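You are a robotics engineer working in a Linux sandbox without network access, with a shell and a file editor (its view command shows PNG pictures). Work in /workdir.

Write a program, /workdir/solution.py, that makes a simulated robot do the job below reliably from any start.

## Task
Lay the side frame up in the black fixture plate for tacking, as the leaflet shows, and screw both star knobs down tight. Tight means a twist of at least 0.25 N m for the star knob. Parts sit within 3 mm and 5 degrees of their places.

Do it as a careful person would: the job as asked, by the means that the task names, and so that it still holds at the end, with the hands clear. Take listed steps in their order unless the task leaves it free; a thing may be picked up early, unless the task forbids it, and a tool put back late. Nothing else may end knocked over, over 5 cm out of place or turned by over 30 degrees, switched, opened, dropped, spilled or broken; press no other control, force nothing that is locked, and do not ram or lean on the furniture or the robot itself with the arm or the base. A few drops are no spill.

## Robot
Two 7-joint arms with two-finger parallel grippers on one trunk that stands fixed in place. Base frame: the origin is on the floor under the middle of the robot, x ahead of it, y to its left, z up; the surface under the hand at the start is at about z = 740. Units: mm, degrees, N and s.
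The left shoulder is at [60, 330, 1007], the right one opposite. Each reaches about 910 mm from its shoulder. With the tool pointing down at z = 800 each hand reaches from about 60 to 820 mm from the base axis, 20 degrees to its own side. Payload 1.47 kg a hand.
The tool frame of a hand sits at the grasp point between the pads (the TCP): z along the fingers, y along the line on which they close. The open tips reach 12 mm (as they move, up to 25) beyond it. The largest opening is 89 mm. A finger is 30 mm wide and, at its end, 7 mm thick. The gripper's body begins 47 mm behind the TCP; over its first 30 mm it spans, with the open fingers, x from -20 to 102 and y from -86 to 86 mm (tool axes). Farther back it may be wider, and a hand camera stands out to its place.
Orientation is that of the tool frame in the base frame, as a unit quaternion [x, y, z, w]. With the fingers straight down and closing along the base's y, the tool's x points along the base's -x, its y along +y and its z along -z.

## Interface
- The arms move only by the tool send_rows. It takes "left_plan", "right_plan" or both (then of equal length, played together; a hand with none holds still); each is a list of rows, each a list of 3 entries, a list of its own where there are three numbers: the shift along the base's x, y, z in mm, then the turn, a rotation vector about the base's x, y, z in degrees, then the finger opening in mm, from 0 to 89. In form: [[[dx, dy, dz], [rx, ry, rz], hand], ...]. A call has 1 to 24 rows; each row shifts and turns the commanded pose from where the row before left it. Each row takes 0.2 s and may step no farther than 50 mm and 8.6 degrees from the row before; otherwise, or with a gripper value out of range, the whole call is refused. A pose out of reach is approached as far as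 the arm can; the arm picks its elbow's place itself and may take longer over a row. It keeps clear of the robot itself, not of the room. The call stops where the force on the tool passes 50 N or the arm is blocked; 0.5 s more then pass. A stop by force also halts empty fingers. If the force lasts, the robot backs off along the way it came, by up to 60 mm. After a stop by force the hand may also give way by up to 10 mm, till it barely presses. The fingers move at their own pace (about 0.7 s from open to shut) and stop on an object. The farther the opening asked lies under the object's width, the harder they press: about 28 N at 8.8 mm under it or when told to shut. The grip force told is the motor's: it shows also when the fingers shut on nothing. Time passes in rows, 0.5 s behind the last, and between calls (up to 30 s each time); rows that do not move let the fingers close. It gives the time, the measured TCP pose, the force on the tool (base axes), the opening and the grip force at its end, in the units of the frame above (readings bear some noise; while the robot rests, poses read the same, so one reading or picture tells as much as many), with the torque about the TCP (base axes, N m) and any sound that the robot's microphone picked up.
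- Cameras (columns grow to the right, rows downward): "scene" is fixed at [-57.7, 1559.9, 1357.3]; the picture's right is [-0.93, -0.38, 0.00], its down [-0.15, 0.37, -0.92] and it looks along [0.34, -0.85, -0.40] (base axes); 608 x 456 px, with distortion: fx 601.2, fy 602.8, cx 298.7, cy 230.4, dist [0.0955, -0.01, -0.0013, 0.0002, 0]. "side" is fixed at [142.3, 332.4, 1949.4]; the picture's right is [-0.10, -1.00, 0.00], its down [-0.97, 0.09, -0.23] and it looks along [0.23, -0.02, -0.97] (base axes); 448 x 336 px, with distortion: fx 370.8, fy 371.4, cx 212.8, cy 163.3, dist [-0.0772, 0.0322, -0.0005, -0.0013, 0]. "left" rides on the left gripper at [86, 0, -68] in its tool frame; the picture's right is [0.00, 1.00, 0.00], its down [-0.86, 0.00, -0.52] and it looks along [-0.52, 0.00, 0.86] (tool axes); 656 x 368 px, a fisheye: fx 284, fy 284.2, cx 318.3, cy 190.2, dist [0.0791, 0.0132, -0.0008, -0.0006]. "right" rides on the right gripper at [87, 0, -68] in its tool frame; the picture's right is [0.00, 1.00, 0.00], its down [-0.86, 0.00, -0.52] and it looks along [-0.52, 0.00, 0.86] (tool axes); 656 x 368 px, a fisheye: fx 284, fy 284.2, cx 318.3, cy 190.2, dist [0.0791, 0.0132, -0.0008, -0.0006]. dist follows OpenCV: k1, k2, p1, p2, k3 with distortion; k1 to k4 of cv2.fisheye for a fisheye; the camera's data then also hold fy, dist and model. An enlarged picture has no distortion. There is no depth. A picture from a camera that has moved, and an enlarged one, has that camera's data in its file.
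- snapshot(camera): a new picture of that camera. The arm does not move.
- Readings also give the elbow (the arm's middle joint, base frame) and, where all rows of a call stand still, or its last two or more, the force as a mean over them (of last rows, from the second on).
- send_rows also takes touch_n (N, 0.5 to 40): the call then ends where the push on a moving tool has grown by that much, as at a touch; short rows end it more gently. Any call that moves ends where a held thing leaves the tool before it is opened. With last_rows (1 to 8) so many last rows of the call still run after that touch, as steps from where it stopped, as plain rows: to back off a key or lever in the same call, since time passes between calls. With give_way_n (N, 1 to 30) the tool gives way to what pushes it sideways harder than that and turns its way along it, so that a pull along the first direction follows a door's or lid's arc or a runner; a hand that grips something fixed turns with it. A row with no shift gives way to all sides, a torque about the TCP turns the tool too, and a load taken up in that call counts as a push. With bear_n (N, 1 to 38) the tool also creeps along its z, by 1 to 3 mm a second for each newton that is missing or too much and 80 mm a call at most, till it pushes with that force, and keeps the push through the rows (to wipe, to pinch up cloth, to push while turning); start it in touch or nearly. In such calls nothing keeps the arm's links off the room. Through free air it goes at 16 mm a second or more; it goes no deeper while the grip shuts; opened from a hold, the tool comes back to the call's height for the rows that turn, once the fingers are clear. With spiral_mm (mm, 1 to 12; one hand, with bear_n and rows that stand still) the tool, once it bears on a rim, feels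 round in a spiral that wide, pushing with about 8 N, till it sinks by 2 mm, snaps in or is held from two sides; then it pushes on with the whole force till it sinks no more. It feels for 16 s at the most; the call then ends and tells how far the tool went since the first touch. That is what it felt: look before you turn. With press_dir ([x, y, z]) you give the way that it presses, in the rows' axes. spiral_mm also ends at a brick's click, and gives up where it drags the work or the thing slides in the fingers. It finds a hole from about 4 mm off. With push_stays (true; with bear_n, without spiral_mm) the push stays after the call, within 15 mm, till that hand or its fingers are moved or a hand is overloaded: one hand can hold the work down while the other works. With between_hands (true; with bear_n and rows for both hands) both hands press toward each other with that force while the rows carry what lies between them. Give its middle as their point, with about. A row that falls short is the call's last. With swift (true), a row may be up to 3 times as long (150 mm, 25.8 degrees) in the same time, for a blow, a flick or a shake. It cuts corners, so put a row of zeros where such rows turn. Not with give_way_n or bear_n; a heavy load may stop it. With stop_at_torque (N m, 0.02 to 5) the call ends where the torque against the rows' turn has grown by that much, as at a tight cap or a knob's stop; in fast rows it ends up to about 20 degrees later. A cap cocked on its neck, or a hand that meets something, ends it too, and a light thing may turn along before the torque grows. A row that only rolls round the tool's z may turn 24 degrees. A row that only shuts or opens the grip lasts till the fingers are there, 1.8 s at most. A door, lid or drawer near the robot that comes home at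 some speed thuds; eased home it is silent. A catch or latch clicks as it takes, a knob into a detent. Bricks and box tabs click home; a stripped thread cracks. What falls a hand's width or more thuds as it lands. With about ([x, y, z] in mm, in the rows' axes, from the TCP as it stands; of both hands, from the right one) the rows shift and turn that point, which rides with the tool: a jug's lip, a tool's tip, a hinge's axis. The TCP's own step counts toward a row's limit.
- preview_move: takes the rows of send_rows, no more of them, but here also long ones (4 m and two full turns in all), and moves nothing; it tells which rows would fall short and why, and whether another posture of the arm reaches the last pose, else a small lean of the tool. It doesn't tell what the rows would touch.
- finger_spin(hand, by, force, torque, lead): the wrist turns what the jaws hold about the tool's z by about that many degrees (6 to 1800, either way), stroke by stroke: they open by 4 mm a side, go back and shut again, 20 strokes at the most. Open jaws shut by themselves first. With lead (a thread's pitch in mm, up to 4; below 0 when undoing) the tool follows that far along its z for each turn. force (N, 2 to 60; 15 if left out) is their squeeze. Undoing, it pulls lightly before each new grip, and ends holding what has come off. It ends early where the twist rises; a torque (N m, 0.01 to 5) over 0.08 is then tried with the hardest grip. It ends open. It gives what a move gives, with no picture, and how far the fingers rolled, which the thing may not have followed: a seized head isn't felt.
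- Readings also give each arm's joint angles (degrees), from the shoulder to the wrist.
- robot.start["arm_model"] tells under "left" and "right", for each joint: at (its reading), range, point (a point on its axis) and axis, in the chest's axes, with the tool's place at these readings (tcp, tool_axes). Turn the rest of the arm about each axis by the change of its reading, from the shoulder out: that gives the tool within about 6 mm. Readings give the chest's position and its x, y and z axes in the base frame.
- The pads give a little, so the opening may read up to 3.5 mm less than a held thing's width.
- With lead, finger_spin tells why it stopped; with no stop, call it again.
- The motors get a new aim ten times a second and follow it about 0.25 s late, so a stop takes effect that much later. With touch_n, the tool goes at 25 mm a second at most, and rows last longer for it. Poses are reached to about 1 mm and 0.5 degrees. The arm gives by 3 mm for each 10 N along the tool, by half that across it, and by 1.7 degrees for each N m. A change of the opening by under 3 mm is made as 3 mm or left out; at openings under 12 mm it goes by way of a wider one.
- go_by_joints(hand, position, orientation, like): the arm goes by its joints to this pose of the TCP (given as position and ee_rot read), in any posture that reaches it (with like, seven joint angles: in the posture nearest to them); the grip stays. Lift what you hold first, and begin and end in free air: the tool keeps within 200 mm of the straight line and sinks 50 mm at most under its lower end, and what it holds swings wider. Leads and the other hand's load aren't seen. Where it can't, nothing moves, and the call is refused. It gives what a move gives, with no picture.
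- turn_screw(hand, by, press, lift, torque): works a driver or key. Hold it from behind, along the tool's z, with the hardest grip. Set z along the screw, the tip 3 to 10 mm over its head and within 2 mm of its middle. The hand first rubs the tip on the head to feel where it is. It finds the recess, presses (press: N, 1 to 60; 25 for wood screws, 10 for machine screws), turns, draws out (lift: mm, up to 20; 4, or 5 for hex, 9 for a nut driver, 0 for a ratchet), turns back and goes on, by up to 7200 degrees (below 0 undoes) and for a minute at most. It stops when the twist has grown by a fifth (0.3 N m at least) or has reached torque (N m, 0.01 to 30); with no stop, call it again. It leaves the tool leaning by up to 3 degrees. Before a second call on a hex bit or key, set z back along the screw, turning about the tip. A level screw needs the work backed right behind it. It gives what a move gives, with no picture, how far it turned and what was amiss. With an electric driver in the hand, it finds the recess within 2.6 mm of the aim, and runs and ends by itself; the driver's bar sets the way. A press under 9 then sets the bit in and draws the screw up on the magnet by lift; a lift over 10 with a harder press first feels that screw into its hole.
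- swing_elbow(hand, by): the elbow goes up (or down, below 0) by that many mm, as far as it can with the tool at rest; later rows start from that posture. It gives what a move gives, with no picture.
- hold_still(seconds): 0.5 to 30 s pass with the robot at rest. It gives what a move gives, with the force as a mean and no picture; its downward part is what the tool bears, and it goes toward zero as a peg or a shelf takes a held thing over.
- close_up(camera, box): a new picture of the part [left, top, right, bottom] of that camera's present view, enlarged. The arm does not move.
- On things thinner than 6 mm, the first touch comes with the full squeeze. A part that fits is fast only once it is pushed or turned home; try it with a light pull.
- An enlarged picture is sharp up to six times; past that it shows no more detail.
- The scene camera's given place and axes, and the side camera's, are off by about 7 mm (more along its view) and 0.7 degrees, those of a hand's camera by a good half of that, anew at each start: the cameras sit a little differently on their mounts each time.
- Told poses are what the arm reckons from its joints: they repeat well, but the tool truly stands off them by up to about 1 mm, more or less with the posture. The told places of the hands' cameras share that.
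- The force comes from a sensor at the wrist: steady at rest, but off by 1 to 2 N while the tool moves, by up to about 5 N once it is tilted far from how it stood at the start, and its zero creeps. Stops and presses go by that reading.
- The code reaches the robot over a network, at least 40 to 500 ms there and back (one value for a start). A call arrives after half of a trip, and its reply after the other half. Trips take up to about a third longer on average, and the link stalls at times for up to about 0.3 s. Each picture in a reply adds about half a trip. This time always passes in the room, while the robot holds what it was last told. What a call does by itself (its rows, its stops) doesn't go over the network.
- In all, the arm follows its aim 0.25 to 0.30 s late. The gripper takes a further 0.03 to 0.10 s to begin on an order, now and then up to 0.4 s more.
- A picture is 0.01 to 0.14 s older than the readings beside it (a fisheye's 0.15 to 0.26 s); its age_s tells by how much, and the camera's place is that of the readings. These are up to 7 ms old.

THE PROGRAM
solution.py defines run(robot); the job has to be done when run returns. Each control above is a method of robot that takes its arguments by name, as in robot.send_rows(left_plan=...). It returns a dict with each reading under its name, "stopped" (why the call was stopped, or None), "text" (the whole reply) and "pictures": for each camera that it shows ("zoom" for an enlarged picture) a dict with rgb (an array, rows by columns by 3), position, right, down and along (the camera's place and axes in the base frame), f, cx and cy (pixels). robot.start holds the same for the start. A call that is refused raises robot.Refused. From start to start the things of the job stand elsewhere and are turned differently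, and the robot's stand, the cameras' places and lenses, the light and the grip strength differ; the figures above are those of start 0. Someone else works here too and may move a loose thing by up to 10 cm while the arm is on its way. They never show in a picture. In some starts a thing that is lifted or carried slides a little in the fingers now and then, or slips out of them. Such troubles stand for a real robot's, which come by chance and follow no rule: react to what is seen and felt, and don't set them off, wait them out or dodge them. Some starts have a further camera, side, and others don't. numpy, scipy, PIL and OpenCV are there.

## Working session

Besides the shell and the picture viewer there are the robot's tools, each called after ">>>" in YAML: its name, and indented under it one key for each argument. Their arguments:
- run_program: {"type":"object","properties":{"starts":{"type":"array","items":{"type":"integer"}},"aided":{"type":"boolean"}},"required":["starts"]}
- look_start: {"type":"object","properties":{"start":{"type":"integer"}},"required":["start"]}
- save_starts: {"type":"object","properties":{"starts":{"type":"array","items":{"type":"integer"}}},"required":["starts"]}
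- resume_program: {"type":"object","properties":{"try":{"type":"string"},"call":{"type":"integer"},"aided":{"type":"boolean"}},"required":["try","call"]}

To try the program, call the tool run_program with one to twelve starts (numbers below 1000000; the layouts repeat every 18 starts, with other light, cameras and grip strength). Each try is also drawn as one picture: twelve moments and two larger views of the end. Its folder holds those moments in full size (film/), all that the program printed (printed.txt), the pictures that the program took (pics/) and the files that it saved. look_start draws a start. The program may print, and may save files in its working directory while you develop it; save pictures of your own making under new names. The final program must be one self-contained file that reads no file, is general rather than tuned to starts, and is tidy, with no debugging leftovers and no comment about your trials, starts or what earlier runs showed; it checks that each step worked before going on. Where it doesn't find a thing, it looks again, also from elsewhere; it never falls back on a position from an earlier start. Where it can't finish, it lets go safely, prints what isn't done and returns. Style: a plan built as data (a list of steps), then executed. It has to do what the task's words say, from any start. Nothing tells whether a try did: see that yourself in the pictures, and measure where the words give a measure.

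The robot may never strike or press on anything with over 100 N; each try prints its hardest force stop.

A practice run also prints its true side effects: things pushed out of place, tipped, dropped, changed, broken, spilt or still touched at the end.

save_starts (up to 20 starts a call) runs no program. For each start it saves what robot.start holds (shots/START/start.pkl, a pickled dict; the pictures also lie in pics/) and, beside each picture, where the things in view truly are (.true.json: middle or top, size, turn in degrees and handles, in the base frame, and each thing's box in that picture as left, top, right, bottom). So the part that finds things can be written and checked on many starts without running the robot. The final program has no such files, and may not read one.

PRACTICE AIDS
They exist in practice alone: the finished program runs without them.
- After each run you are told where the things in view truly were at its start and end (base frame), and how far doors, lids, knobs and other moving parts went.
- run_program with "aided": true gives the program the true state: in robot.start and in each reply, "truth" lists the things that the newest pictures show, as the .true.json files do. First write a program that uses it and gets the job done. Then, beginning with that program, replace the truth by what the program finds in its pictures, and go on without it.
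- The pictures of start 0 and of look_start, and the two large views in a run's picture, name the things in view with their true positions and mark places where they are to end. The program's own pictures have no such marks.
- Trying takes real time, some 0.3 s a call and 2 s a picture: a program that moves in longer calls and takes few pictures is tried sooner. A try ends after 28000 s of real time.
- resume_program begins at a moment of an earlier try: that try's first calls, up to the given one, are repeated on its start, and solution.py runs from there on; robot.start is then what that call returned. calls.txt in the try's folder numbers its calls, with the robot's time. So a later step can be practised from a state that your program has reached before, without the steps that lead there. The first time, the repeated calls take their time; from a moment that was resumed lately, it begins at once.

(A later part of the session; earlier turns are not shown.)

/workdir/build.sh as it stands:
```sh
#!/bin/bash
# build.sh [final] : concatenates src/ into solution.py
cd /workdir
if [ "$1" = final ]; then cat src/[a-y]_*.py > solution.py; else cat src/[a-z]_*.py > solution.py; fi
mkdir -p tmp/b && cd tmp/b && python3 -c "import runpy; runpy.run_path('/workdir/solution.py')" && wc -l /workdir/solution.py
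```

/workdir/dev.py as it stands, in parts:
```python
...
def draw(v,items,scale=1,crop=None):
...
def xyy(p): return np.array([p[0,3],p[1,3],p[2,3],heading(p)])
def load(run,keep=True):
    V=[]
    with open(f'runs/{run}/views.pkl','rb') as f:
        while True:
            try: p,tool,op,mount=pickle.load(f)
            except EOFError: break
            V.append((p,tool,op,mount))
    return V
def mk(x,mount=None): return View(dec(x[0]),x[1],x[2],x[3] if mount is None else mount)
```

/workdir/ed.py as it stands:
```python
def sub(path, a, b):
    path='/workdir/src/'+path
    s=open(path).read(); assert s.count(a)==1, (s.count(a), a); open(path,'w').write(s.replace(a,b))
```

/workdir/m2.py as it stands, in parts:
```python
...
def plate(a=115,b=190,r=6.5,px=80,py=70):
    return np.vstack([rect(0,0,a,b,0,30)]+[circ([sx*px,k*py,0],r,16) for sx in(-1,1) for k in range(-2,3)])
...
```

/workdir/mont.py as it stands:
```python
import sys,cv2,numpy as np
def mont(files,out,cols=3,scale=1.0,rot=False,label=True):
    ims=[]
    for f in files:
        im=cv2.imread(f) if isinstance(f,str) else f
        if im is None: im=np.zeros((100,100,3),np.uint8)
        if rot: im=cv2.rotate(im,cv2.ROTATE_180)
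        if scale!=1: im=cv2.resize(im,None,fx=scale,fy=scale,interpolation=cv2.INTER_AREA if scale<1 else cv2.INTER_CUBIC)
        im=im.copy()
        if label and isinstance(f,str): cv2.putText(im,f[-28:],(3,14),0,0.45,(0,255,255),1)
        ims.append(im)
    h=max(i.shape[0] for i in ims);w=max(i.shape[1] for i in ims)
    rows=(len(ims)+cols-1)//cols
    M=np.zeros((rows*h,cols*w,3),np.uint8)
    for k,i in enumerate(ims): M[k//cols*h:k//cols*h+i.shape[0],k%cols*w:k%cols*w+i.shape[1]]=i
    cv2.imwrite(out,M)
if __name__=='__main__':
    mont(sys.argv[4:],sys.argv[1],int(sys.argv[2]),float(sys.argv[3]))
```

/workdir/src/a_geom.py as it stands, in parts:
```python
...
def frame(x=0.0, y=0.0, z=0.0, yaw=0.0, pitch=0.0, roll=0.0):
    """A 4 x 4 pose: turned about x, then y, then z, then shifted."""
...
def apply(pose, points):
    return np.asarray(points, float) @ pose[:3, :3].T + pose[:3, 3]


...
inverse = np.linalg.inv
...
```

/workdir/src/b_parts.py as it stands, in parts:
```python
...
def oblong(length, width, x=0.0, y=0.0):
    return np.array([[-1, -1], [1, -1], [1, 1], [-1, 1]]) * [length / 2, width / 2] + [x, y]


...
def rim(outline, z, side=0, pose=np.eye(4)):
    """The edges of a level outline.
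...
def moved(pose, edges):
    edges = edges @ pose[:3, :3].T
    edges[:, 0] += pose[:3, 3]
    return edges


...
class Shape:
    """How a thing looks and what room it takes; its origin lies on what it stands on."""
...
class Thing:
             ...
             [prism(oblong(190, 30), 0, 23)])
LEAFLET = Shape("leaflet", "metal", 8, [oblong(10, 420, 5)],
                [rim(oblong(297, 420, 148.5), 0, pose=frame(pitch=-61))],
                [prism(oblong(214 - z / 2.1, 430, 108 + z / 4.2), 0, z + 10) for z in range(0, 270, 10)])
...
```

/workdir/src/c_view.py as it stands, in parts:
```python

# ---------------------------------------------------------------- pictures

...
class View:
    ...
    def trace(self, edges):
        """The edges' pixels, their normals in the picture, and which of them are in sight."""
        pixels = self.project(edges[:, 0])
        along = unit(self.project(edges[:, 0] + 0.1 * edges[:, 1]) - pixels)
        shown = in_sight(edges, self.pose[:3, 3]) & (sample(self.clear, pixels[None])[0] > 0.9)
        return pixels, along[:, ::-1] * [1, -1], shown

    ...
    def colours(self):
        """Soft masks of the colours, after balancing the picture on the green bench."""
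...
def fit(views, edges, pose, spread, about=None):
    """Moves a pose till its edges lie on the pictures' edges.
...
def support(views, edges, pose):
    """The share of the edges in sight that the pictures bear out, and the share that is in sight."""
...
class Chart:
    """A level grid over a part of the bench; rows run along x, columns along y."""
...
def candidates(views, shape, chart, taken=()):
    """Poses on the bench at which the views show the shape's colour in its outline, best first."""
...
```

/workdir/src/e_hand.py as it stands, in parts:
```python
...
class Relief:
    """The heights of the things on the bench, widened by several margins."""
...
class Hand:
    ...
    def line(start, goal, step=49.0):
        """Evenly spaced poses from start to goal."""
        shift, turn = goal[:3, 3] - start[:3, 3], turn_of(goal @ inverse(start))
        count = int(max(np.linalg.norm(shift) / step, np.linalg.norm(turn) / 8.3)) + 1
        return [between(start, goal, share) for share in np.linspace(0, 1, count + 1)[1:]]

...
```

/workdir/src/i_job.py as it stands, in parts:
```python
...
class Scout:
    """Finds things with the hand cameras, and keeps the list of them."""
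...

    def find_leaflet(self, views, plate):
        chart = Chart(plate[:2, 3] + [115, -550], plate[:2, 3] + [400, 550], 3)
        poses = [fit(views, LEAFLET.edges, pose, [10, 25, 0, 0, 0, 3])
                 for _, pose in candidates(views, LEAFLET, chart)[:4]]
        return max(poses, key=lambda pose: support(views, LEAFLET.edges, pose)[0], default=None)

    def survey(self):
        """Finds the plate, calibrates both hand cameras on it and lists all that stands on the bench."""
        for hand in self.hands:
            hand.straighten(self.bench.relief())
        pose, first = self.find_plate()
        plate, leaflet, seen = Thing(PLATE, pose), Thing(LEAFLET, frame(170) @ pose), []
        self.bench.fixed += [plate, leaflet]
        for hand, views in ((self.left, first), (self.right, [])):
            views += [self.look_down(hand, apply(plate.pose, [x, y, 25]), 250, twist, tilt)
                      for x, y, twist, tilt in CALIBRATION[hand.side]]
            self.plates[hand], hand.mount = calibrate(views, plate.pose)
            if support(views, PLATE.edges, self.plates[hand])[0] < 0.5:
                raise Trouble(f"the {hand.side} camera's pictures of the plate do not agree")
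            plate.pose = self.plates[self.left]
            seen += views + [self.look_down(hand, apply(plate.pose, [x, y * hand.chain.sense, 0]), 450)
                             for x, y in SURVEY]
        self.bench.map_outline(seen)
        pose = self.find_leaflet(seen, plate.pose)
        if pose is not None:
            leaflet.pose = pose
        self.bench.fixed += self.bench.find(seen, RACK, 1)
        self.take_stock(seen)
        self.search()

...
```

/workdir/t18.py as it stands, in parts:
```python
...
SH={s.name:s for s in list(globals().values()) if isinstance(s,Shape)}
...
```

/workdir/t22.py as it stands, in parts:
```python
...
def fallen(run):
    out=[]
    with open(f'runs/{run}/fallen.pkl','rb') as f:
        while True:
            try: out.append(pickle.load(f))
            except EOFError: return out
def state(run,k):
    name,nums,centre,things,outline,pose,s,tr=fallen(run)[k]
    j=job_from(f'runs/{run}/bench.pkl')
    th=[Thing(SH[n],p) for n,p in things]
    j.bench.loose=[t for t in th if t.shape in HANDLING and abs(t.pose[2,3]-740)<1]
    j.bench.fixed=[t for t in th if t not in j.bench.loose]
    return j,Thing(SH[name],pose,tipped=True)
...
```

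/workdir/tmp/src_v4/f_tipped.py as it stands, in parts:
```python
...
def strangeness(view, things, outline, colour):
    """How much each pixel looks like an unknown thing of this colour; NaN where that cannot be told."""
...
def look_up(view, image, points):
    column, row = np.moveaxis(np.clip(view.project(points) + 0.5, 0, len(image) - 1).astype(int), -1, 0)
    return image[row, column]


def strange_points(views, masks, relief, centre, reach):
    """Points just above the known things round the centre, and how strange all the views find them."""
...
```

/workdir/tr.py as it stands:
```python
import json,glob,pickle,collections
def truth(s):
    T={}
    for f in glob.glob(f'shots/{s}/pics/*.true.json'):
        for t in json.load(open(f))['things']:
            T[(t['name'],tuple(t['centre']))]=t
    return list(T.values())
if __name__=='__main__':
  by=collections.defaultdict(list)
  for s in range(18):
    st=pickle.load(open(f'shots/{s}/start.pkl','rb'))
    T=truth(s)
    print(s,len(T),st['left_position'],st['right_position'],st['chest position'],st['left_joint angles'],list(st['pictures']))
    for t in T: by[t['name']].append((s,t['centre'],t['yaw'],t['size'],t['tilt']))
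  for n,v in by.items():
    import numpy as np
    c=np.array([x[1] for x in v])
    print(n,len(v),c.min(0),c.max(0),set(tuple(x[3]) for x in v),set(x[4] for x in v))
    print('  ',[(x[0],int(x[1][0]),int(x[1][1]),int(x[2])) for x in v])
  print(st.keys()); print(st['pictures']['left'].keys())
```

```bash
cd /workdir && cat > t27.py <<'EOF'
# offline: multi-view strange spots on recorded look_round views
__n3=__name__; __name__='x'
exec(open('/workdir/t22.py').read())
for run in sys.argv[1:]:
    V=load(run)
    for k,(name,nums,centre,things,outline,pose,s,tr) in enumerate(fallen(run)):
        views=[mk(V[n]) for n in nums]; views=[views[0],views[2],views[3]] if len(views)==4 else views
        shape=SH[name]; things=[Thing(SH[n],p) for n,p in things]
        masks=[strangeness(v,things,outline,shape.tints[0]) for v in views]
        t=time.time()
        pts,st=strange_points(views,masks,Relief(things,outline),centre,300)
        d=np.linalg.norm(pts[:,:2]-centre[:2],axis=1); st2=st-d/1500
        i=np.argmax(st2); near=st[d<40].max()
        print(run,k,name,'sure',round(s,2),'near',round(float(near),2),'best',round(float(st2[i]),2),'at',round(d[i]),round(pts[i,2]),f'{time.time()-t:.1f}s')
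EOF
python3 t27.py 019_start12 019_start15 019_start16 019_start17 | cut -c5-
```

```text
start15 0 pin sure 0.32 near 1.0 best 1.0 at 0 755 0.1s
start15 1 pin sure 0.28 near 1.0 best 0.99 at 11 775 0.1s
start15 2 pin sure 0.23 near 0.2 best 0.79 at 242 775 0.1s
start15 3 pin sure 0.24 near 0.0 best 0.74 at 301 755 0.1s
start15 4 pin sure 0.18 near 0.0 best 0.0 at 0 769 0.1s
start15 5 pin sure 0.19 near 0.08 best 0.38 at 125 798 0.1s
start15 6 pin sure 0.21 near 0.0 best 0.51 at 144 780 0.1s
start15 7 pin sure 0.3 near 0.0 best 0.56 at 176 780 0.1s
start15 8 pin sure 0.23 near 0.08 best 0.85 at 156 785 0.1s
start15 9 pin sure 0.24 near 0.13 best 0.85 at 230 765 0.1s
start15 10 pin sure 0.25 near 0.09 best 0.76 at 251 765 0.1s
start15 11 pin sure 0.24 near 0.0 best 0.76 at 286 765 0.1s
start15 12 pin sure 0.24 near 0.0 best 0.0 at 0 769 0.1s
start15 13 pin sure 0.2 near 0.05 best 0.31 at 119 808 0.1s
start15 14 pin sure 0.21 near 0.0 best 0.52 at 144 780 0.1s
start15 15 pin sure 0.23 near 0.0 best 0.52 at 182 770 0.1s
start15 16 pin sure 0.23 near 0.12 best 0.85 at 156 785 0.1s
start15 17 pin sure 0.26 near 0.02 best 0.86 at 217 765 0.1s
start15 18 pin sure 0.23 near 0.1 best 0.79 at 242 775 0.1s
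start15 19 pin sure 0.21 near 0.0 best 0.76 at 286 765 0.1s
start15 20 pin sure 0.18 near 0.0 best 0.0 at 0 769 0.1s
start15 21 pin sure 0.19 near 0.04 best 0.29 at 119 808 0.1s
start15 22 pin sure 0.21 near 0.0 best 0.5 at 167 770 0.1s
start15 23 pin sure 0.23 near 0.0 best 0.56 at 176 780 0.1s
start15 24 pin sure 0.33 near 0.99 best 0.97 at 36 745 0.1s
start15 25 pin sure 0.3 near 1.0 best 0.98 at 31 745 0.1s
start15 26 pin sure 0.5 near 0.98 best 0.97 at 9 755 0.1s
start15 27 pin sure 0.49 near 0.96 best 0.96 at 9 755 0.1s
start15 28 pin sure 0.61 near 1.0 best 0.99 at 8 755 0.1s
start15 29 pin sure 0.38 near 0.93 best 0.93 at 0 755 0.1s
start15 30 cross tube sure 0.55 near 1.0 best 0.98 at 28 765 0.1s
start15 31 gusset sure 0.62 near 0.98 best 0.95 at 38 770 0.1s
start15 32 collar sure 0.4 near 0.7 best 0.7 at 4 765 0.1s
start15 33 collar sure 0.35 near 0.7 best 0.7 at 0 755 0.1s
start15 34 collar sure 0.35 near 0.67 best 0.66 at 16 745 0.1s
start15 35 collar sure 0.39 near 0.7 best 0.7 at 0 785 0.1s
start15 36 collar sure 0.4 near 0.7 best 0.69 at 9 785 0.1s
start15 37 collar sure 0.39 near 0.68 best 0.66 at 38 745 0.1s
start15 38 collar sure 0.36 near 0.67 best 0.66 at 16 745 0.1s
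start15 39 collar sure 0.39 near 0.7 best 0.69 at 9 775 0.1s
start15 40 collar sure 0.42 near 0.67 best 0.66 at 9 745 0.1s
start15 41 collar sure 0.36 near 0.67 best 0.66 at 58 745 0.1s
start15 42 collar sure 0.4 near 0.7 best 0.7 at 0 775 0.1s
start15 43 collar sure 0.42 near 0.67 best 0.67 at 51 745 0.1s
start15 44 collar sure 0.37 near 0.67 best 0.67 at 51 755 0.1s
start16 0 pin sure 0.38 near 0.97 best 0.97 at 4 755 0.1s
start16 1 pin sure 0.37 near 0.97 best 0.97 at 0 755 0.1s
start16 2 pin sure 0.37 near 0.97 best 0.97 at 0 755 0.1s
start16 3 pin sure 0.36 near 0.98 best 0.97 at 12 755 0.1s
start16 4 pin sure 0.34 near 0.97 best 0.97 at 4 755 0.1s
start16 5 pin sure 0.42 near 0.5 best 0.91 at 76 755 0.1s
start16 6 pin sure 0.43 near 0.99 best 0.96 at 33 755 0.1s
start17 0 pin sure 0.51 near 0.89 best 0.88 at 9 755 0.1s
start17 1 pin sure 0.51 near 0.98 best 0.98 at 0 765 0.1s
start17 2 pin sure 0.53 near 0.98 best 0.98 at 0 755 0.1s
start17 3 pin sure 0.5 near 0.91 best 0.9 at 14 755 0.1s
start17 4 pin sure 0.23 near 0.4 best 0.37 at 45 798 0.1s
start17 5 pin sure 0.21 near 0.1 best 0.38 at 144 768 0.1s
start17 6 pin sure 0.23 near 0.26 best 0.39 at 45 808 0.1s
start17 7 pin sure 0.25 near 0.03 best 0.32 at 152 810 0.1s
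start17 8 pin sure 0.53 near 0.9 best 0.9 at 6 755 0.1s
start17 9 pin sure 0.47 near 0.87 best 0.87 at 4 765 0.1s
```

```bash
cd /workdir && python3 t24.py 019_start15:0 019_start15:1 019_start15:24 019_start15:25
```

```text
019_start15 0 pin 6 s sure 0.34 [790.02  35.19 753.1 ] [ 0.05 -0.98 -0.19] | locating pin [737.0, 22.0, 782.0] 0
019_start15 1 pin 6 s sure 0.29 [800.62  71.49 787.01] [0.27 0.09 0.96] | locating pin [737.0, 22.0, 782.0] 0
019_start15 24 pin 6 s sure 0.35 [795.02  34.28 755.89] [0.04 0.96 0.27] | locating pin [737.0, 22.0, 782.0] 0
019_start15 25 pin 6 s sure 0.29 [798.27  39.81 758.14] [0.1  0.94 0.32] | locating pin [737.0, 22.0, 782.0] 0
```

View /workdir/tmp/a.png

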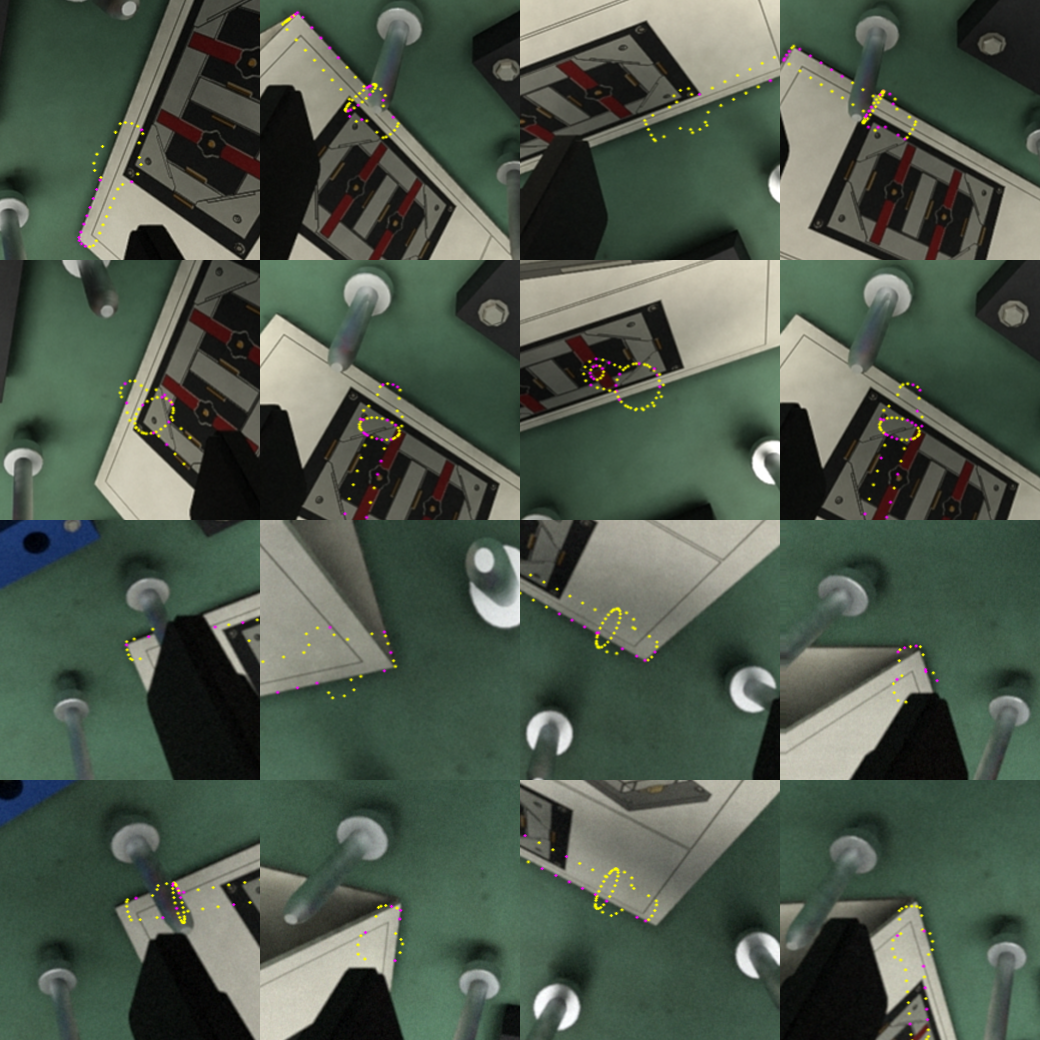

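```bash
cd /workdir && cat > t28.py <<'EOF'
exec(open('/workdir/dev.py').read())
import os,json
for run in sorted(glob.glob('runs/01[789]_start*')):
    if not os.path.exists(run+'/bench.pkl'): continue
    b=pickle.load(open(run+'/bench.pkl','rb')); d=dict(b['fixed'])
    print(run[5:], 'plate',xyy(d['fixture plate']),'leaflet rel',xyy(inverse(d['fixture plate'])@d['leaflet']))
EOF
python3 t28.py; ls shots | head -30 | tr '\n' ' '; python3 - <<'EOF'
import json,glob
f=sorted(glob.glob('/workdir/shots/15/pics/*.true.json'))
print(f)
for g in f[:4]:
    t=json.load(open(g)); t=t.get('things',t) if isinstance(t,dict) else t
    print([x['name'] for x in t])
EOF
```

```text
017_start1 plate [454.91 250.91 740.    -0.04] leaflet rel [177.12  73.7    0.     4.44]
017_start2 plate [453.75 250.31 740.     0.02] leaflet rel [204.19 -72.59   0.   -10.34]
017_start3 plate [555.03 249.15 740.    -0.16] leaflet rel [219.33 -95.54   0.     3.29]
017_start4 plate [604.92 250.82 740.    -0.08] leaflet rel [220.34  -1.79   0.    -2.97]
017_start5 plate [554.22 151.28 740.     0.16] leaflet rel [226.83  50.13   0.    -8.51]
017_start7 plate [454.95 249.17 740.    -0.05] leaflet rel [230.48 -87.18   0.     3.78]
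018_start10 plate [454.94 199.34 740.     0.01] leaflet rel [187.74  43.47   0.    -2.51]
018_start11 plate [454.42 150.45 740.    -0.04] leaflet rel [ 212.63 -112.07    0.      1.15]
018_start2 plate [453.82 250.24 740.    -0.01] leaflet rel [204.   -72.2    0.   -10.39]
018_start3 plate [555.03 249.09 740.    -0.16] leaflet rel [219.13 -95.65   0.     3.26]
018_start8 plate [555.05 199.79 740.    -0.07] leaflet rel [215.97 -51.88   0.     0.06]
018_start9 plate [504.6  150.1  740.    -0.03] leaflet rel [230.7   90.45   0.    -3.8 ]
019_start12 plate [555.24 199.25 740.     0.04] leaflet rel [228.97  81.64   0.     4.6 ]
019_start13 plate [554.28 440.57 740.    -0.04] leaflet rel [ 148.55 -231.27    0.     -2.2 ]
019_start15 plate [604.82 250.76 740.    -0.02] leaflet rel [200.28  13.5    0.    -3.31]
019_start16 plate [455.31 149.71 740.     0.06] leaflet rel [146.16 -32.91   0.     1.58]
019_start17 plate [454.73 100.03 740.    -0.02] leaflet rel [218.29  -0.17   0.     7.71]
0 1 10 11 12 13 14 15 16 17 2 3 4 5 6 7 8 9 ['/workdir/shots/15/pics/000_left.true.json', '/workdir/shots/15/pics/000_right.true.json', '/workdir/shots/15/pics/000_scene.true.json', '/workdir/shots/15/pics/000_side.true.json']
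['locating pin', 'corner gusset', 'locating pin', 'corner gusset', 'locating pin', 'corner gusset', 'locating pin', 'corner gusset', 'short cross tube', 'short cross tube', 'short cross tube', 'drilled rail', 'clamp bar', 'thrust collar', 'drilled rail', 'clamp bar']
['locating pin', 'corner gusset', 'locating pin', 'corner gusset', 'locating pin', 'corner gusset', 'locating pin', 'corner gusset', 'short cross tube', 'short cross tube', 'short cross tube', 'drilled rail', 'clamp bar', 'thrust collar', 'drilled rail', 'clamp bar']
['locating pin', 'corner gusset', 'locating pin', 'corner gusset', 'locating pin', 'corner gusset', 'locating pin', 'corner gusset', 'short cross tube', 'short cross tube', 'short cross tube', 'drilled rail', 'clamp bar', 'thrust collar', 'drilled rail', 'clamp bar']
['locating pin', 'corner gusset', 'locating pin', 'corner gusset', 'locating pin', 'corner gusset', 'locating pin', 'corner gusset', 'short cross tube', 'short cross tube', 'short cross tube', 'drilled rail', 'clamp bar', 'thrust collar', 'drilled rail', 'clamp bar']
```

```bash
cd /workdir && cat > t29.py <<'EOF'
exec(open('/workdir/dev.py').read())
import os,json
def scene(start,pose):
    s=pickle.load(open(f'shots/{start%18}/start.pkl','rb'))['pictures']['scene']
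    return s
ims=[]
def best_view(run,pose,mounts=None):
    V=load(run)[:17]; vs=[mk(x) for x in V]
    return max(vs,key=lambda v:v.trace(moved(pose,LEAFLET.edges))[2].sum())
for run in sys.argv[1:]:
    b=pickle.load(open(f'runs/{run}/bench.pkl','rb')); d=dict(b['fixed']); pose=d['leaflet']
    v=best_view(run,pose); im=draw(v,[(LEAFLET,pose)],1)
    im=cv2.resize(im,(380,380),interpolation=cv2.INTER_AREA); cv2.putText(im,run,(5,15),0,.5,(0,255,255)); ims.append(im)
while len(ims)%4: ims.append(np.zeros_like(ims[0]))
cv2.imwrite('tmp/a.png',np.vstack([np.hstack(ims[i:i+4]) for i in range(0,len(ims),4)]))
EOF
python3 t29.py 017_start1 018_start2 018_start3 017_start4 017_start7 018_start9 018_start10 018_start11 019_start12 019_start15 019_start16 019_start17
```

```text
(no output)
```

View /workdir/tmp/a.png

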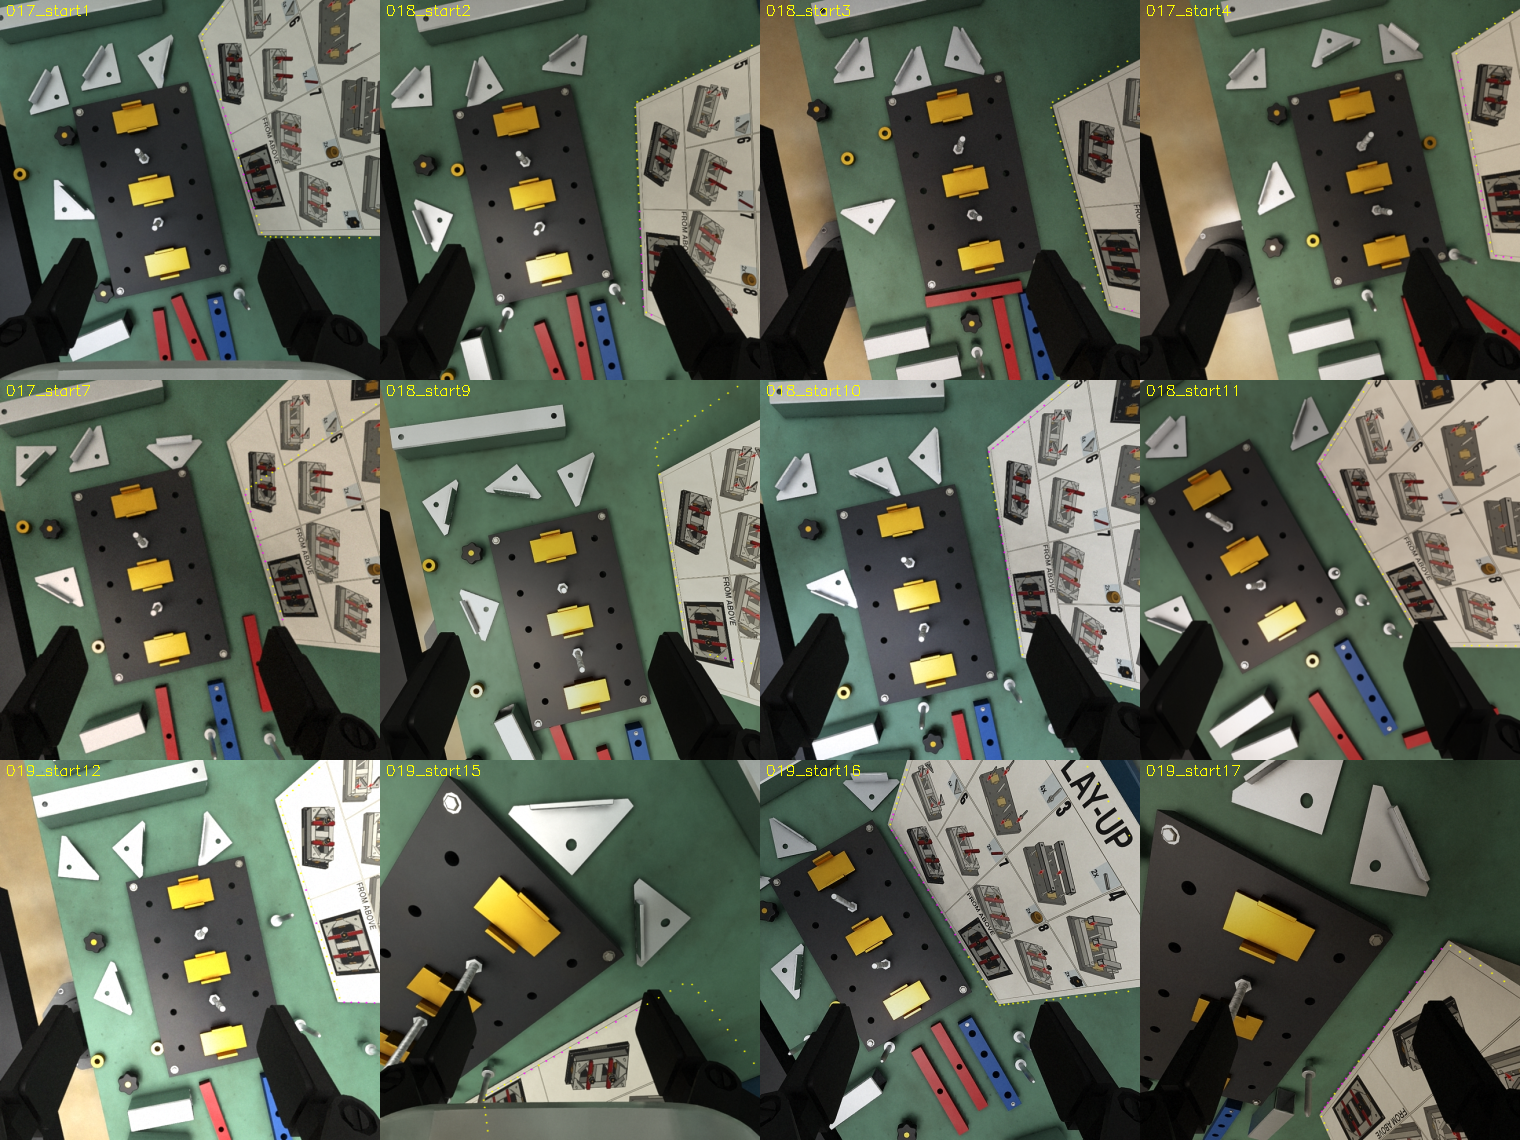

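```bash
cd /workdir && cat > tmp/e1.py <<'EOF'
import sys; sys.path.insert(0,'/workdir')
from ed import sub
sub('i_job.py','''    def find_leaflet(self, views, plate):
        chart = Chart(plate[:2, 3] + [115, -550], plate[:2, 3] + [400, 550], 3)
        poses = [fit(views, LEAFLET.edges, pose, [10, 25, 0, 0, 0, 3])
                 for _, pose in candidates(views, LEAFLET, chart)[:4]]
        return max(poses, key=lambda pose: support(views, LEAFLET.edges, pose)[0], default=None)
''','''    def find_leaflet(self, views, guess):
        """Its foot tells the line on which it stands, and the green beside it tells where on that line."""
        def green(pose):
            points = apply(pose @ SHEET, list(product(range(10, 80, 10), range(-210, 211, 5), [0])))
            return sum(look_up(view, view.clear * view.colours["green"], points).sum() for view in views)

        chart = Chart(guess[:2, 3] - [55, 550], guess[:2, 3] + [230, 550], 3)
        feet = [fit(views, LEAFLET.edges, pose, [10, 25, 0, 0, 0, 3])
                for _, pose in candidates(views, LEAFLET, chart)[:4]]
        foot = max(feet, key=lambda pose: support(views, LEAFLET.edges, pose)[0], default=guess)
        return min((foot @ frame(y=y) for y in range(-120, 121, 4)), key=green)
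''')
sub('i_job.py','''        pose = self.find_leaflet(seen, plate.pose)
        if pose is not None:
            leaflet.pose = pose
''','''        leaflet.pose = self.find_leaflet(seen, leaflet.pose)
''')
sub('b_parts.py','''LEAFLET = Shape("leaflet", "metal", 8, [oblong(10, 420, 5)],
                [rim(oblong(297, 420, 148.5), 0, pose=frame(pitch=-61))],''','''SHEET = frame(pitch=-61)
LEAFLET = Shape("leaflet", "metal", 8, [oblong(10, 420, 5)], [rim(oblong(297, 420, 148.5), 0, pose=SHEET)],''')
EOF
python3 tmp/e1.py; cat > t29.py <<'EOF'
exec(open('/workdir/dev.py').read())
ims=[]
for run in sys.argv[1:]:
    b=pickle.load(open(f'runs/{run}/bench.pkl','rb')); d=dict(b['fixed']); old=d['leaflet']
    V=load(run)[:16]; vs=[mk(x,b['mounts'][0 if k<9 else 1]) for k,x in enumerate(V)]
    pose=Scout.find_leaflet(None,vs,frame(170)@d['fixture plate']); print(run,xyy(inverse(old)@pose))
    v=max(vs,key=lambda v:v.trace(moved(pose,LEAFLET.edges))[2].sum()); im=draw(v,[(LEAFLET,pose)],1)
    im=cv2.resize(im,(330,330),interpolation=cv2.INTER_AREA); cv2.putText(im,run,(5,15),0,.5,(0,255,255)); ims.append(im)
while len(ims)%4: ims.append(np.zeros_like(ims[0]))
cv2.imwrite('tmp/a.png',np.vstack([np.hstack(ims[i:i+4]) for i in range(0,len(ims),4)]))
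EOF
python3 t29.py 017_start1 018_start2 018_start3 017_start4 017_start7 018_start9 018_start10 018_start11 019_start12 019_start15 019_start16 019_start17
```

```text
017_start1 [ 0. -0.  0.  0.]
018_start2 [ 0.  0.  0. -0.]
018_start3 [0. 0. 0. 0.]
017_start4 [0. 0. 0. 0.]
017_start7 [ -0. 104.   0.  -0.]
018_start9 [ -2.06 -61.55   0.     0.76]
018_start10 [0. 0. 0. 0.]
018_start11 [ 0.6  -0.58  0.    0.13]
019_start12 [-0.  4.  0. -0.]
019_start15 [  0. -60.   0.  -0.]
019_start16 [-0.26  0.27  0.   -0.02]
019_start17 [ 0. -0.  0.  0.]
```

View /workdir/tmp/a.png

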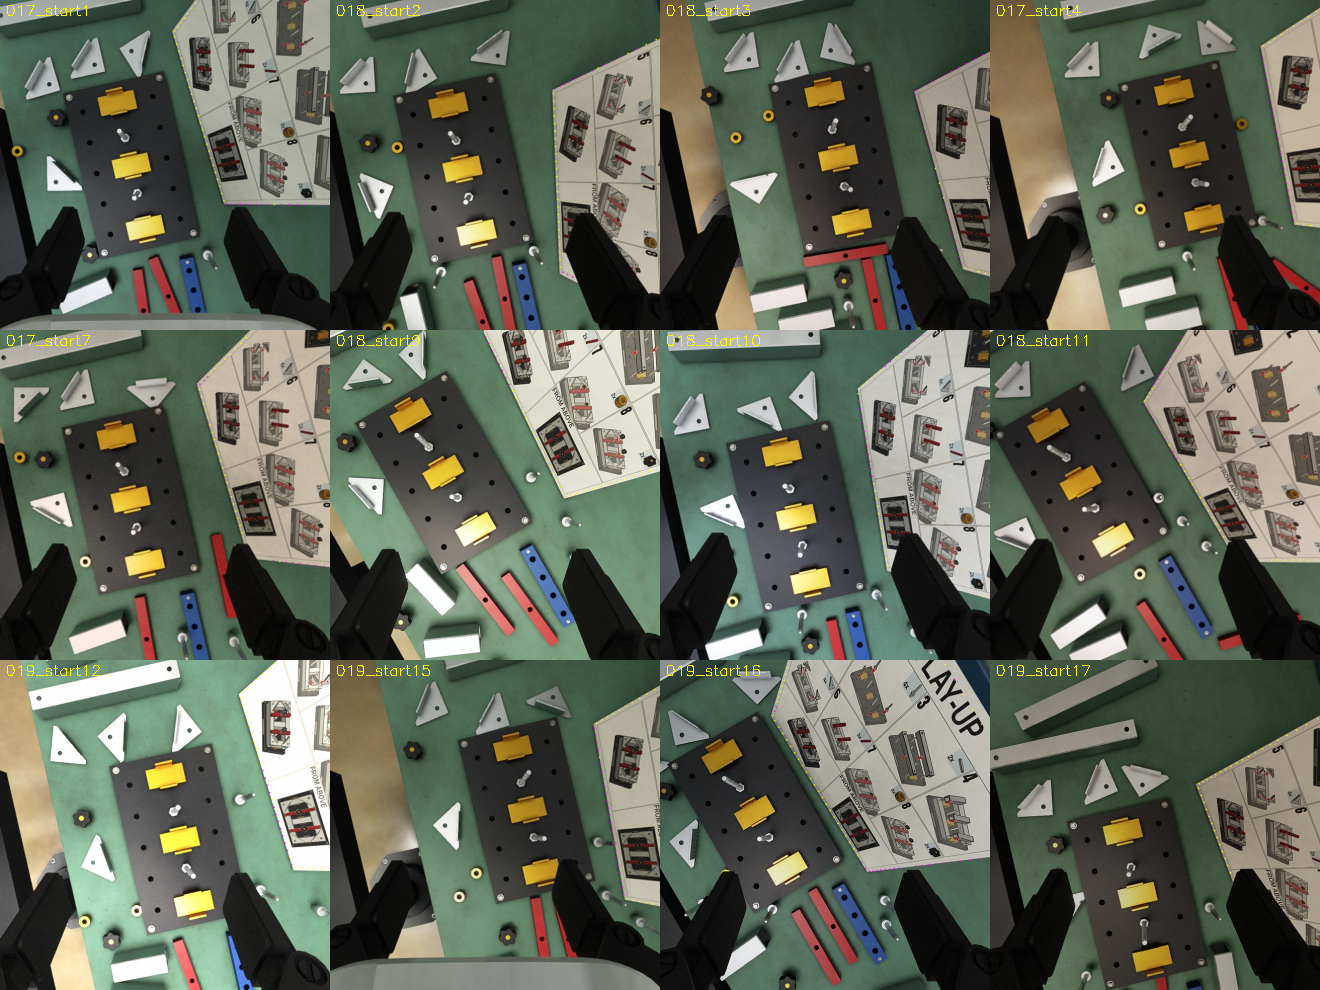

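```bash
cd /workdir && sed -i 's/for y in range(-120, 121, 4)), key=green/for y in range(-200, 201, 4)), key=green/' src/i_job.py && ./build.sh
```

```text
1884 /workdir/solution.py
```

>>> run_program:
  starts: [49,50,52,36,42,38]
  aided: true

```text
start 49: the program ran to its end; ended at 1155 s after 615 calls; force stops 0; side effects: none; picture: runs/020_start49/film.png
truly, at the start (base frame, mm): locating pin middle [523.0, 80.0, 782.0], turned -74.0 degrees; corner gusset middle [333.0, 574.0, 751.0], turned -10.0 degrees; locating pin middle [694.0, -58.0, 782.0], turned 56.0 degrees; corner gusset middle [498.0, 526.0, 751.0], turned 7.0 degrees; locating pin middle [522.0, -67.0, 782.0], turned 57.0 degrees; corner gusset middle [740.0, 497.0, 751.0], turned -72.0 degrees; locating pin middle [793.0, -76.0, 782.0], turned -111.0 degrees; corner gusset middle [365.0, 221.0, 751.0], turned -47.0 degrees; short cross tube middle [404.0, 38.0, 760.0], turned 11.0 degrees; short cross tube middle [392.0, -44.0, 760.0], turned -3.0 degrees; short cross tube middle [393.0, -123.0, 760.0], turned 8.0 degrees; drilled rail middle [529.0, 670.0, 760.0], turned -2.0 degrees; clamp bar middle [455.0, -209.0, 747.0], turned -4.0 degrees; thrust collar middle [365.0, 426.0, 746.0], turned -86.0 degrees; drilled rail middle [471.0, 760.0, 760.0], turned -7.0 degrees; clamp bar middle [581.0, -30.0, 747.0], turned -90.0 degrees
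truly, at the end (base frame, mm): locating pin middle [635.0, 440.0, 789.0], turned -21.0 degrees; corner gusset middle [495.0, 421.0, 824.0], turned 90.0 degrees; locating pin middle [474.0, 441.0, 789.0], turned 105.0 degrees; corner gusset middle [496.0, 179.0, 824.0], turned -180.0 degrees; locating pin middle [635.0, 160.0, 789.0], turned 86.0 degrees; corner gusset middle [616.0, 180.0, 824.0], turned -90.0 degrees; locating pin middle [475.0, 160.0, 789.0], turned -74.0 degrees; corner gusset middle [616.0, 420.0, 824.0], turned 0.0 degrees; short cross tube middle [554.0, 300.0, 793.0], turned 0.0 degrees; short cross tube middle [553.0, 440.0, 793.0], turned 0.0 degrees; short cross tube middle [555.0, 160.0, 793.0], turned 0.0 degrees; drilled rail middle [636.0, 301.0, 793.0], turned -90.0 degrees; clamp bar middle [555.0, 362.0, 820.0], turned 0.0 degrees; thrust collar middle [555.0, 238.0, 833.0], turned -116.0 degrees; drilled rail middle [474.0, 300.0, 793.0], turned -90.0 degrees; clamp bar middle [555.0, 238.0, 820.0], turned 0.0 degrees
rail (-80, 0): the rail is no longer where it was

start 50: the program ran to its end; ended at 1110 s after 598 calls; force stops 0; side effects: none; picture: runs/020_start50/film.png
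truly, at the start (base frame, mm): locating pin middle [683.0, 130.0, 782.0], turned -82.0 degrees; corner gusset middle [384.0, 347.0, 751.0], turned -93.0 degrees; locating pin middle [533.0, -349.0, 782.0], turned -30.0 degrees; corner gusset middle [509.0, 351.0, 751.0], turned 124.0 degrees; locating pin middle [684.0, -215.0, 782.0], turned -120.0 degrees; corner gusset middle [644.0, 359.0, 751.0], turned 106.0 degrees; locating pin middle [786.0, -266.0, 782.0], turned -53.0 degrees; corner gusset middle [356.0, 93.0, 751.0], turned -24.0 degrees; short cross tube middle [392.0, -136.0, 760.0], turned 9.0 degrees; short cross tube middle [395.0, -439.0, 760.0], turned -6.0 degrees; short cross tube middle [436.0, -331.0, 760.0], turned -69.0 degrees; drilled rail middle [491.0, 466.0, 760.0], turned -3.0 degrees; clamp bar middle [514.0, -217.0, 747.0], turned -86.0 degrees; thrust collar middle [369.0, 270.0, 746.0], turned 68.0 degrees; drilled rail middle [681.0, 574.0, 760.0], turned 13.0 degrees; clamp bar middle [579.0, -225.0, 747.0], turned -87.0 degrees
truly, at the end (base frame, mm): locating pin middle [635.0, 241.0, 789.0], turned -75.0 degrees; corner gusset middle [615.0, -20.0, 824.0], turned -90.0 degrees; locating pin middle [635.0, -39.0, 789.0], turned 15.0 degrees; corner gusset middle [495.0, -20.0, 824.0], turned -180.0 degrees; locating pin middle [474.0, 240.0, 789.0], turned -75.0 degrees; corner gusset middle [494.0, 220.0, 824.0], turned 90.0 degrees; locating pin middle [475.0, -40.0, 789.0], turned -18.0 degrees; corner gusset middle [616.0, 221.0, 824.0], turned 0.0 degrees; short cross tube middle [554.0, 240.0, 793.0], turned 0.0 degrees; short cross tube middle [554.0, -39.0, 793.0], turned 0.0 degrees; short cross tube middle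 [555.0, 100.0, 793.0], turned 0.0 degrees; drilled rail middle [474.0, 100.0, 793.0], turned -90.0 degrees; clamp bar middle [556.0, 162.0, 820.0], turned 0.0 degrees; thrust collar middle [554.0, 39.0, 833.0], turned 52.0 degrees; drilled rail middle [636.0, 101.0, 793.0], turned -90.0 degrees; clamp bar middle [556.0, 38.0, 820.0], turned 0.0 degrees

start 52: the program ran to its end; ended at 1230 s after 608 calls; force stops 0; side effects: none; picture: runs/020_start52/film.png
truly, at the start (base frame, mm): locating pin middle [254.0, 36.0, 782.0], turned 160.0 degrees; corner gusset middle [293.0, 385.0, 751.0], turned -175.0 degrees; locating pin middle [580.0, -207.0, 782.0], turned 85.0 degrees; corner gusset middle [419.0, 407.0, 751.0], turned 162.0 degrees; locating pin middle [605.0, -159.0, 782.0], turned 149.0 degrees; corner gusset middle [606.0, 417.0, 751.0], turned -164.0 degrees; locating pin middle [380.0, -52.0, 782.0], turned -46.0 degrees; corner gusset middle [290.0, 165.0, 751.0], turned 100.0 degrees; short cross tube middle [271.0, -104.0, 760.0], turned 6.0 degrees; short cross tube middle [278.0, -353.0, 760.0], turned 163.0 degrees; short cross tube middle [523.0, -373.0, 760.0], turned 167.0 degrees; drilled rail middle [405.0, 510.0, 760.0], turned 0.0 degrees; clamp bar middle [418.0, -180.0, 747.0], turned -90.0 degrees; thrust collar middle [280.0, -22.0, 746.0], turned 58.0 degrees; drilled rail middle [403.0, 659.0, 760.0], turned 170.0 degrees; clamp bar middle [475.0, -157.0, 747.0], turned -90.0 degrees
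truly, at the end (base frame, mm): locating pin middle [535.0, 10.0, 789.0], turned -165.0 degrees; corner gusset middle [395.0, 31.0, 824.0], turned -180.0 degrees; locating pin middle [375.0, 290.0, 789.0], turned 147.0 degrees; corner gusset middle [514.0, 271.0, 824.0], turned -1.0 degrees; locating pin middle [375.0, 10.0, 789.0], turned 144.0 degrees; corner gusset middle [515.0, 31.0, 824.0], turned -90.0 degrees; locating pin middle [535.0, 291.0, 789.0], turned -6.0 degrees; corner gusset middle [394.0, 271.0, 824.0], turned 90.0 degrees; short cross tube middle [456.0, 291.0, 793.0], turned 0.0 degrees; short cross tube middle [454.0, 151.0, 793.0], turned 180.0 degrees; short cross tube middle [454.0, 11.0, 793.0], turned -180.0 degrees; drilled rail middle [535.0, 151.0, 793.0], turned -90.0 degrees; clamp bar middle [454.0, 213.0, 820.0], turned 0.0 degrees; thrust collar middle [455.0, 212.0, 833.0], turned 102.0 degrees; drilled rail middle [374.0, 151.0, 793.0], turned 90.0 degrees; clamp bar middle [455.0, 89.0, 820.0], turned 0.0 degrees

start 36: the program ran to its end; ended at 1293 s after 649 calls; force stops 0; side effects: none; picture: runs/020_start36/film.png
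truly, at the start (base frame, mm): locating pin middle [652.0, -133.0, 782.0], turned 151.0 degrees; corner gusset middle [282.0, 575.0, 751.0], turned 131.0 degrees; locating pin middle [377.0, -133.0, 782.0], turned -85.0 degrees; corner gusset middle [406.0, 538.0, 751.0], turned -94.0 degrees; locating pin middle [643.0, 16.0, 782.0], turned 176.0 degrees; corner gusset middle [566.0, 553.0, 751.0], turned -90.0 degrees; locating pin middle [361.0, -89.0, 782.0], turned 118.0 degrees; corner gusset middle [299.0, 275.0, 751.0], turned 116.0 degrees; short cross tube middle [279.0, 55.0, 760.0], turned -24.0 degrees; short cross tube middle [317.0, -34.0, 760.0], turned 5.0 degrees; short cross tube middle [255.0, -172.0, 760.0], turned -69.0 degrees; drilled rail middle [389.0, 816.0, 760.0], turned 172.0 degrees; clamp bar middle [419.0, -4.0, 747.0], turned -95.0 degrees; thrust collar middle [457.0, 650.0, 746.0], turned 3.0 degrees; drilled rail middle [413.0, 728.0, 760.0], turned -1.0 degrees; clamp bar middle [473.0, -54.0, 747.0], turned -93.0 degrees
truly, at the end (base frame, mm): locating pin middle [375.0, 160.0, 789.0], turned 165.0 degrees; corner gusset middle [396.0, 421.0, 824.0], turned 91.0 degrees; locating pin middle [535.0, 160.0, 789.0], turned -53.0 degrees; corner gusset middle [516.0, 419.0, 824.0], turned 0.0 degrees; locating pin middle [535.0, 440.0, 789.0], turned -139.0 degrees; corner gusset middle [516.0, 180.0, 824.0], turned -90.0 degrees; locating pin middle [375.0, 441.0, 789.0], turned -165.0 degrees; corner gusset middle [395.0, 179.0, 824.0], turned 180.0 degrees; short cross tube middle [455.0, 301.0, 793.0], turned 0.0 degrees; short cross tube middle [456.0, 160.0, 793.0], turned 0.0 degrees; short cross tube middle [455.0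, 440.0, 793.0], turned 0.0 degrees; drilled rail middle [374.0, 300.0, 793.0], turned 90.0 degrees; clamp bar middle [456.0, 237.0, 820.0], turned 0.0 degrees; thrust collar middle [455.0, 363.0, 833.0], turned -30.0 degrees; drilled rail middle [536.0, 300.0, 793.0], turned -90.0 degrees; clamp bar middle [456.0, 362.0, 820.0], turned 0.0 degrees
collar (0, -62): the fingers did not shut on the collar

start 42: the program ran to its end; ended at 813 s after 392 calls; force stops 0; side effects: none; picture: runs/020_start42/film.png
truly, at the start (base frame, mm): locating pin middle [589.0, 113.0, 782.0], turned -92.0 degrees; corner gusset middle [265.0, 488.0, 751.0], turned -33.0 degrees; locating pin middle [411.0, -275.0, 782.0], turned 119.0 degrees; corner gusset middle [391.0, 506.0, 751.0], turned -74.0 degrees; locating pin middle [554.0, 26.0, 782.0], turned 60.0 degrees; corner gusset middle [584.0, 496.0, 751.0], turned 178.0 degrees; locating pin middle [580.0, -233.0, 782.0], turned 95.0 degrees; corner gusset middle [279.0, 247.0, 751.0], turned -131.0 degrees; short cross tube middle [282.0, -7.0, 760.0], turned -5.0 degrees; short cross tube middle [314.0, -129.0, 760.0], turned 9.0 degrees; short cross tube middle [321.0, -226.0, 760.0], turned 141.0 degrees; drilled rail middle [402.0, 603.0, 760.0], turned 1.0 degrees; clamp bar middle [423.0, -88.0, 747.0], turned -95.0 degrees; thrust collar middle [486.0, 520.0, 746.0], turned 107.0 degrees; drilled rail middle [446.0, 785.0, 760.0], turned 139.0 degrees; clamp bar middle [469.0, -86.0, 747.0], turned -90.0 degrees
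truly, at the end (base frame, mm): locating pin middle [375.0, 390.0, 789.0], turned -75.0 degrees; corner gusset middle [326.0, 377.0, 751.0], turned 137.0 degrees; locating pin middle [535.0, 390.0, 789.0], turned 179.0 degrees; corner gusset middle [516.0, 369.0, 824.0], turned 0.0 degrees; locating pin middle [535.0, 110.0, 789.0], turned 60.0 degrees; corner gusset middle [516.0, 130.0, 824.0], turned -90.0 degrees; locating pin middle [375.0, 110.0, 789.0], turned 101.0 degrees; corner gusset middle [396.0, 370.0, 824.0], turned 90.0 degrees; short cross tube middle [454.0, 250.0, 793.0], turned 0.0 degrees; short cross tube middle [455.0, 110.0, 793.0], turned 0.0 degrees; short cross tube middle [456.0, 390.0, 793.0], turned -180.0 degrees; drilled rail middle [536.0, 250.0, 793.0], turned -90.0 degrees; clamp bar middle [423.0, -88.0, 747.0], turned -95.0 degrees; thrust collar middle [486.0, 520.0, 746.0], turned 107.0 degrees; drilled rail middle [374.0, 250.0, 793.0], turned 90.0 degrees; clamp bar middle [469.0, -86.0, 747.0], turned -90.0 degrees
gusset (80, -140): the gusset slipped out of the fingers
gusset (-80, 140): the gusset slipped out of the fingers
gusset (-80, -140): no gusset can be taken
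gusset (-80, -140): no gusset can be taken
gusset (-80, -140): no gusset can be taken
gusset (-80, -140): no gusset can be taken
gusset (-80, -140): no gusset can be taken
gusset (-80, -140): no gusset can be taken
gusset (-80, -140): no gusset can be taken
gusset (-80, -140): no gusset can be taken
gusset (-80, -140): no gusset can be taken
gusset (-80, -140): no gusset can be taken
gusset (-80, -140): no gusset can be taken
gusset (-80, -140): no gusset can be taken
gusset (-80, -140): no gusset can be taken
gusset (-80, -140): no gusset can be taken
Stopped: too many tries at the gusset (-80, -140). Not done: gusset (-80, -140), clamp bar (0, 62), clamp bar (0, -62), collar (0, 62), collar (0, -62), star knob (0, 62), star knob (0, -62), gusset (80, 140), gusset (80, -140), gusset (-80, 140)

start 38: the program ran to its end; ended at 1434 s after 702 calls; force stops 0; side effects: none; picture: runs/020_start38/film.png
truly, at the start (base frame, mm): locating pin middle [360.0, 42.0, 782.0], turned 161.0 degrees; corner gusset middle [262.0, 513.0, 751.0], turned -99.0 degrees; locating pin middle [567.0, 41.0, 782.0], turned -155.0 degrees; corner gusset middle [390.0, 492.0, 751.0], turned -72.0 degrees; locating pin middle [413.0, -221.0, 782.0], turned -1.0 degrees; corner gusset middle [576.0, 513.0, 751.0], turned -110.0 degrees; locating pin middle [635.0, -171.0, 782.0], turned -30.0 degrees; corner gusset middle [234.0, 237.0, 751.0], turned -35.0 degrees; short cross tube middle [214.0, 35.0, 760.0], turned 85.0 degrees; short cross tube middle [289.0, -43.0, 760.0], turned 92.0 degrees; short cross tube middle [318.0, -296.0, 760.0], turned 7.0 degrees; drilled rail middle [475.0, 608.0, 760.0], turned 0.0 degrees; clamp bar middle [423.0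, -92.0, 747.0], turned -83.0 degrees; thrust collar middle [320.0, 330.0, 746.0], turned -2.0 degrees; drilled rail middle [457.0, 693.0, 760.0], turned -5.0 degrees; clamp bar middle [482.0, -53.0, 747.0], turned -91.0 degrees
truly, at the end (base frame, mm): locating pin middle [535.0, 110.0, 789.0], turned 175.0 degrees; corner gusset middle [515.0, 131.0, 824.0], turned -90.0 degrees; locating pin middle [535.0, 390.0, 789.0], turned -126.0 degrees; corner gusset middle [395.0, 371.0, 824.0], turned 90.0 degrees; locating pin middle [375.0, 390.0, 789.0], turned 75.0 degrees; corner gusset middle [516.0, 371.0, 824.0], turned 0.0 degrees; locating pin middle [375.0, 110.0, 789.0], turned -29.0 degrees; corner gusset middle [395.0, 130.0, 824.0], turned 179.0 degrees; short cross tube middle [456.0, 111.0, 793.0], turned 0.0 degrees; short cross tube middle [454.0, 391.0, 793.0], turned 180.0 degrees; short cross tube middle [456.0, 251.0, 793.0], turned 0.0 degrees; drilled rail middle [536.0, 251.0, 793.0], turned -90.0 degrees; clamp bar middle [456.0, 313.0, 820.0], turned 0.0 degrees; thrust collar middle [455.0, 188.0, 833.0], turned -17.0 degrees; drilled rail middle [375.0, 250.0, 793.0], turned -90.0 degrees; clamp bar middle [456.0, 189.0, 820.0], turned 0.0 degrees
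cross tube (0, 0): the cross tube did not go home
```

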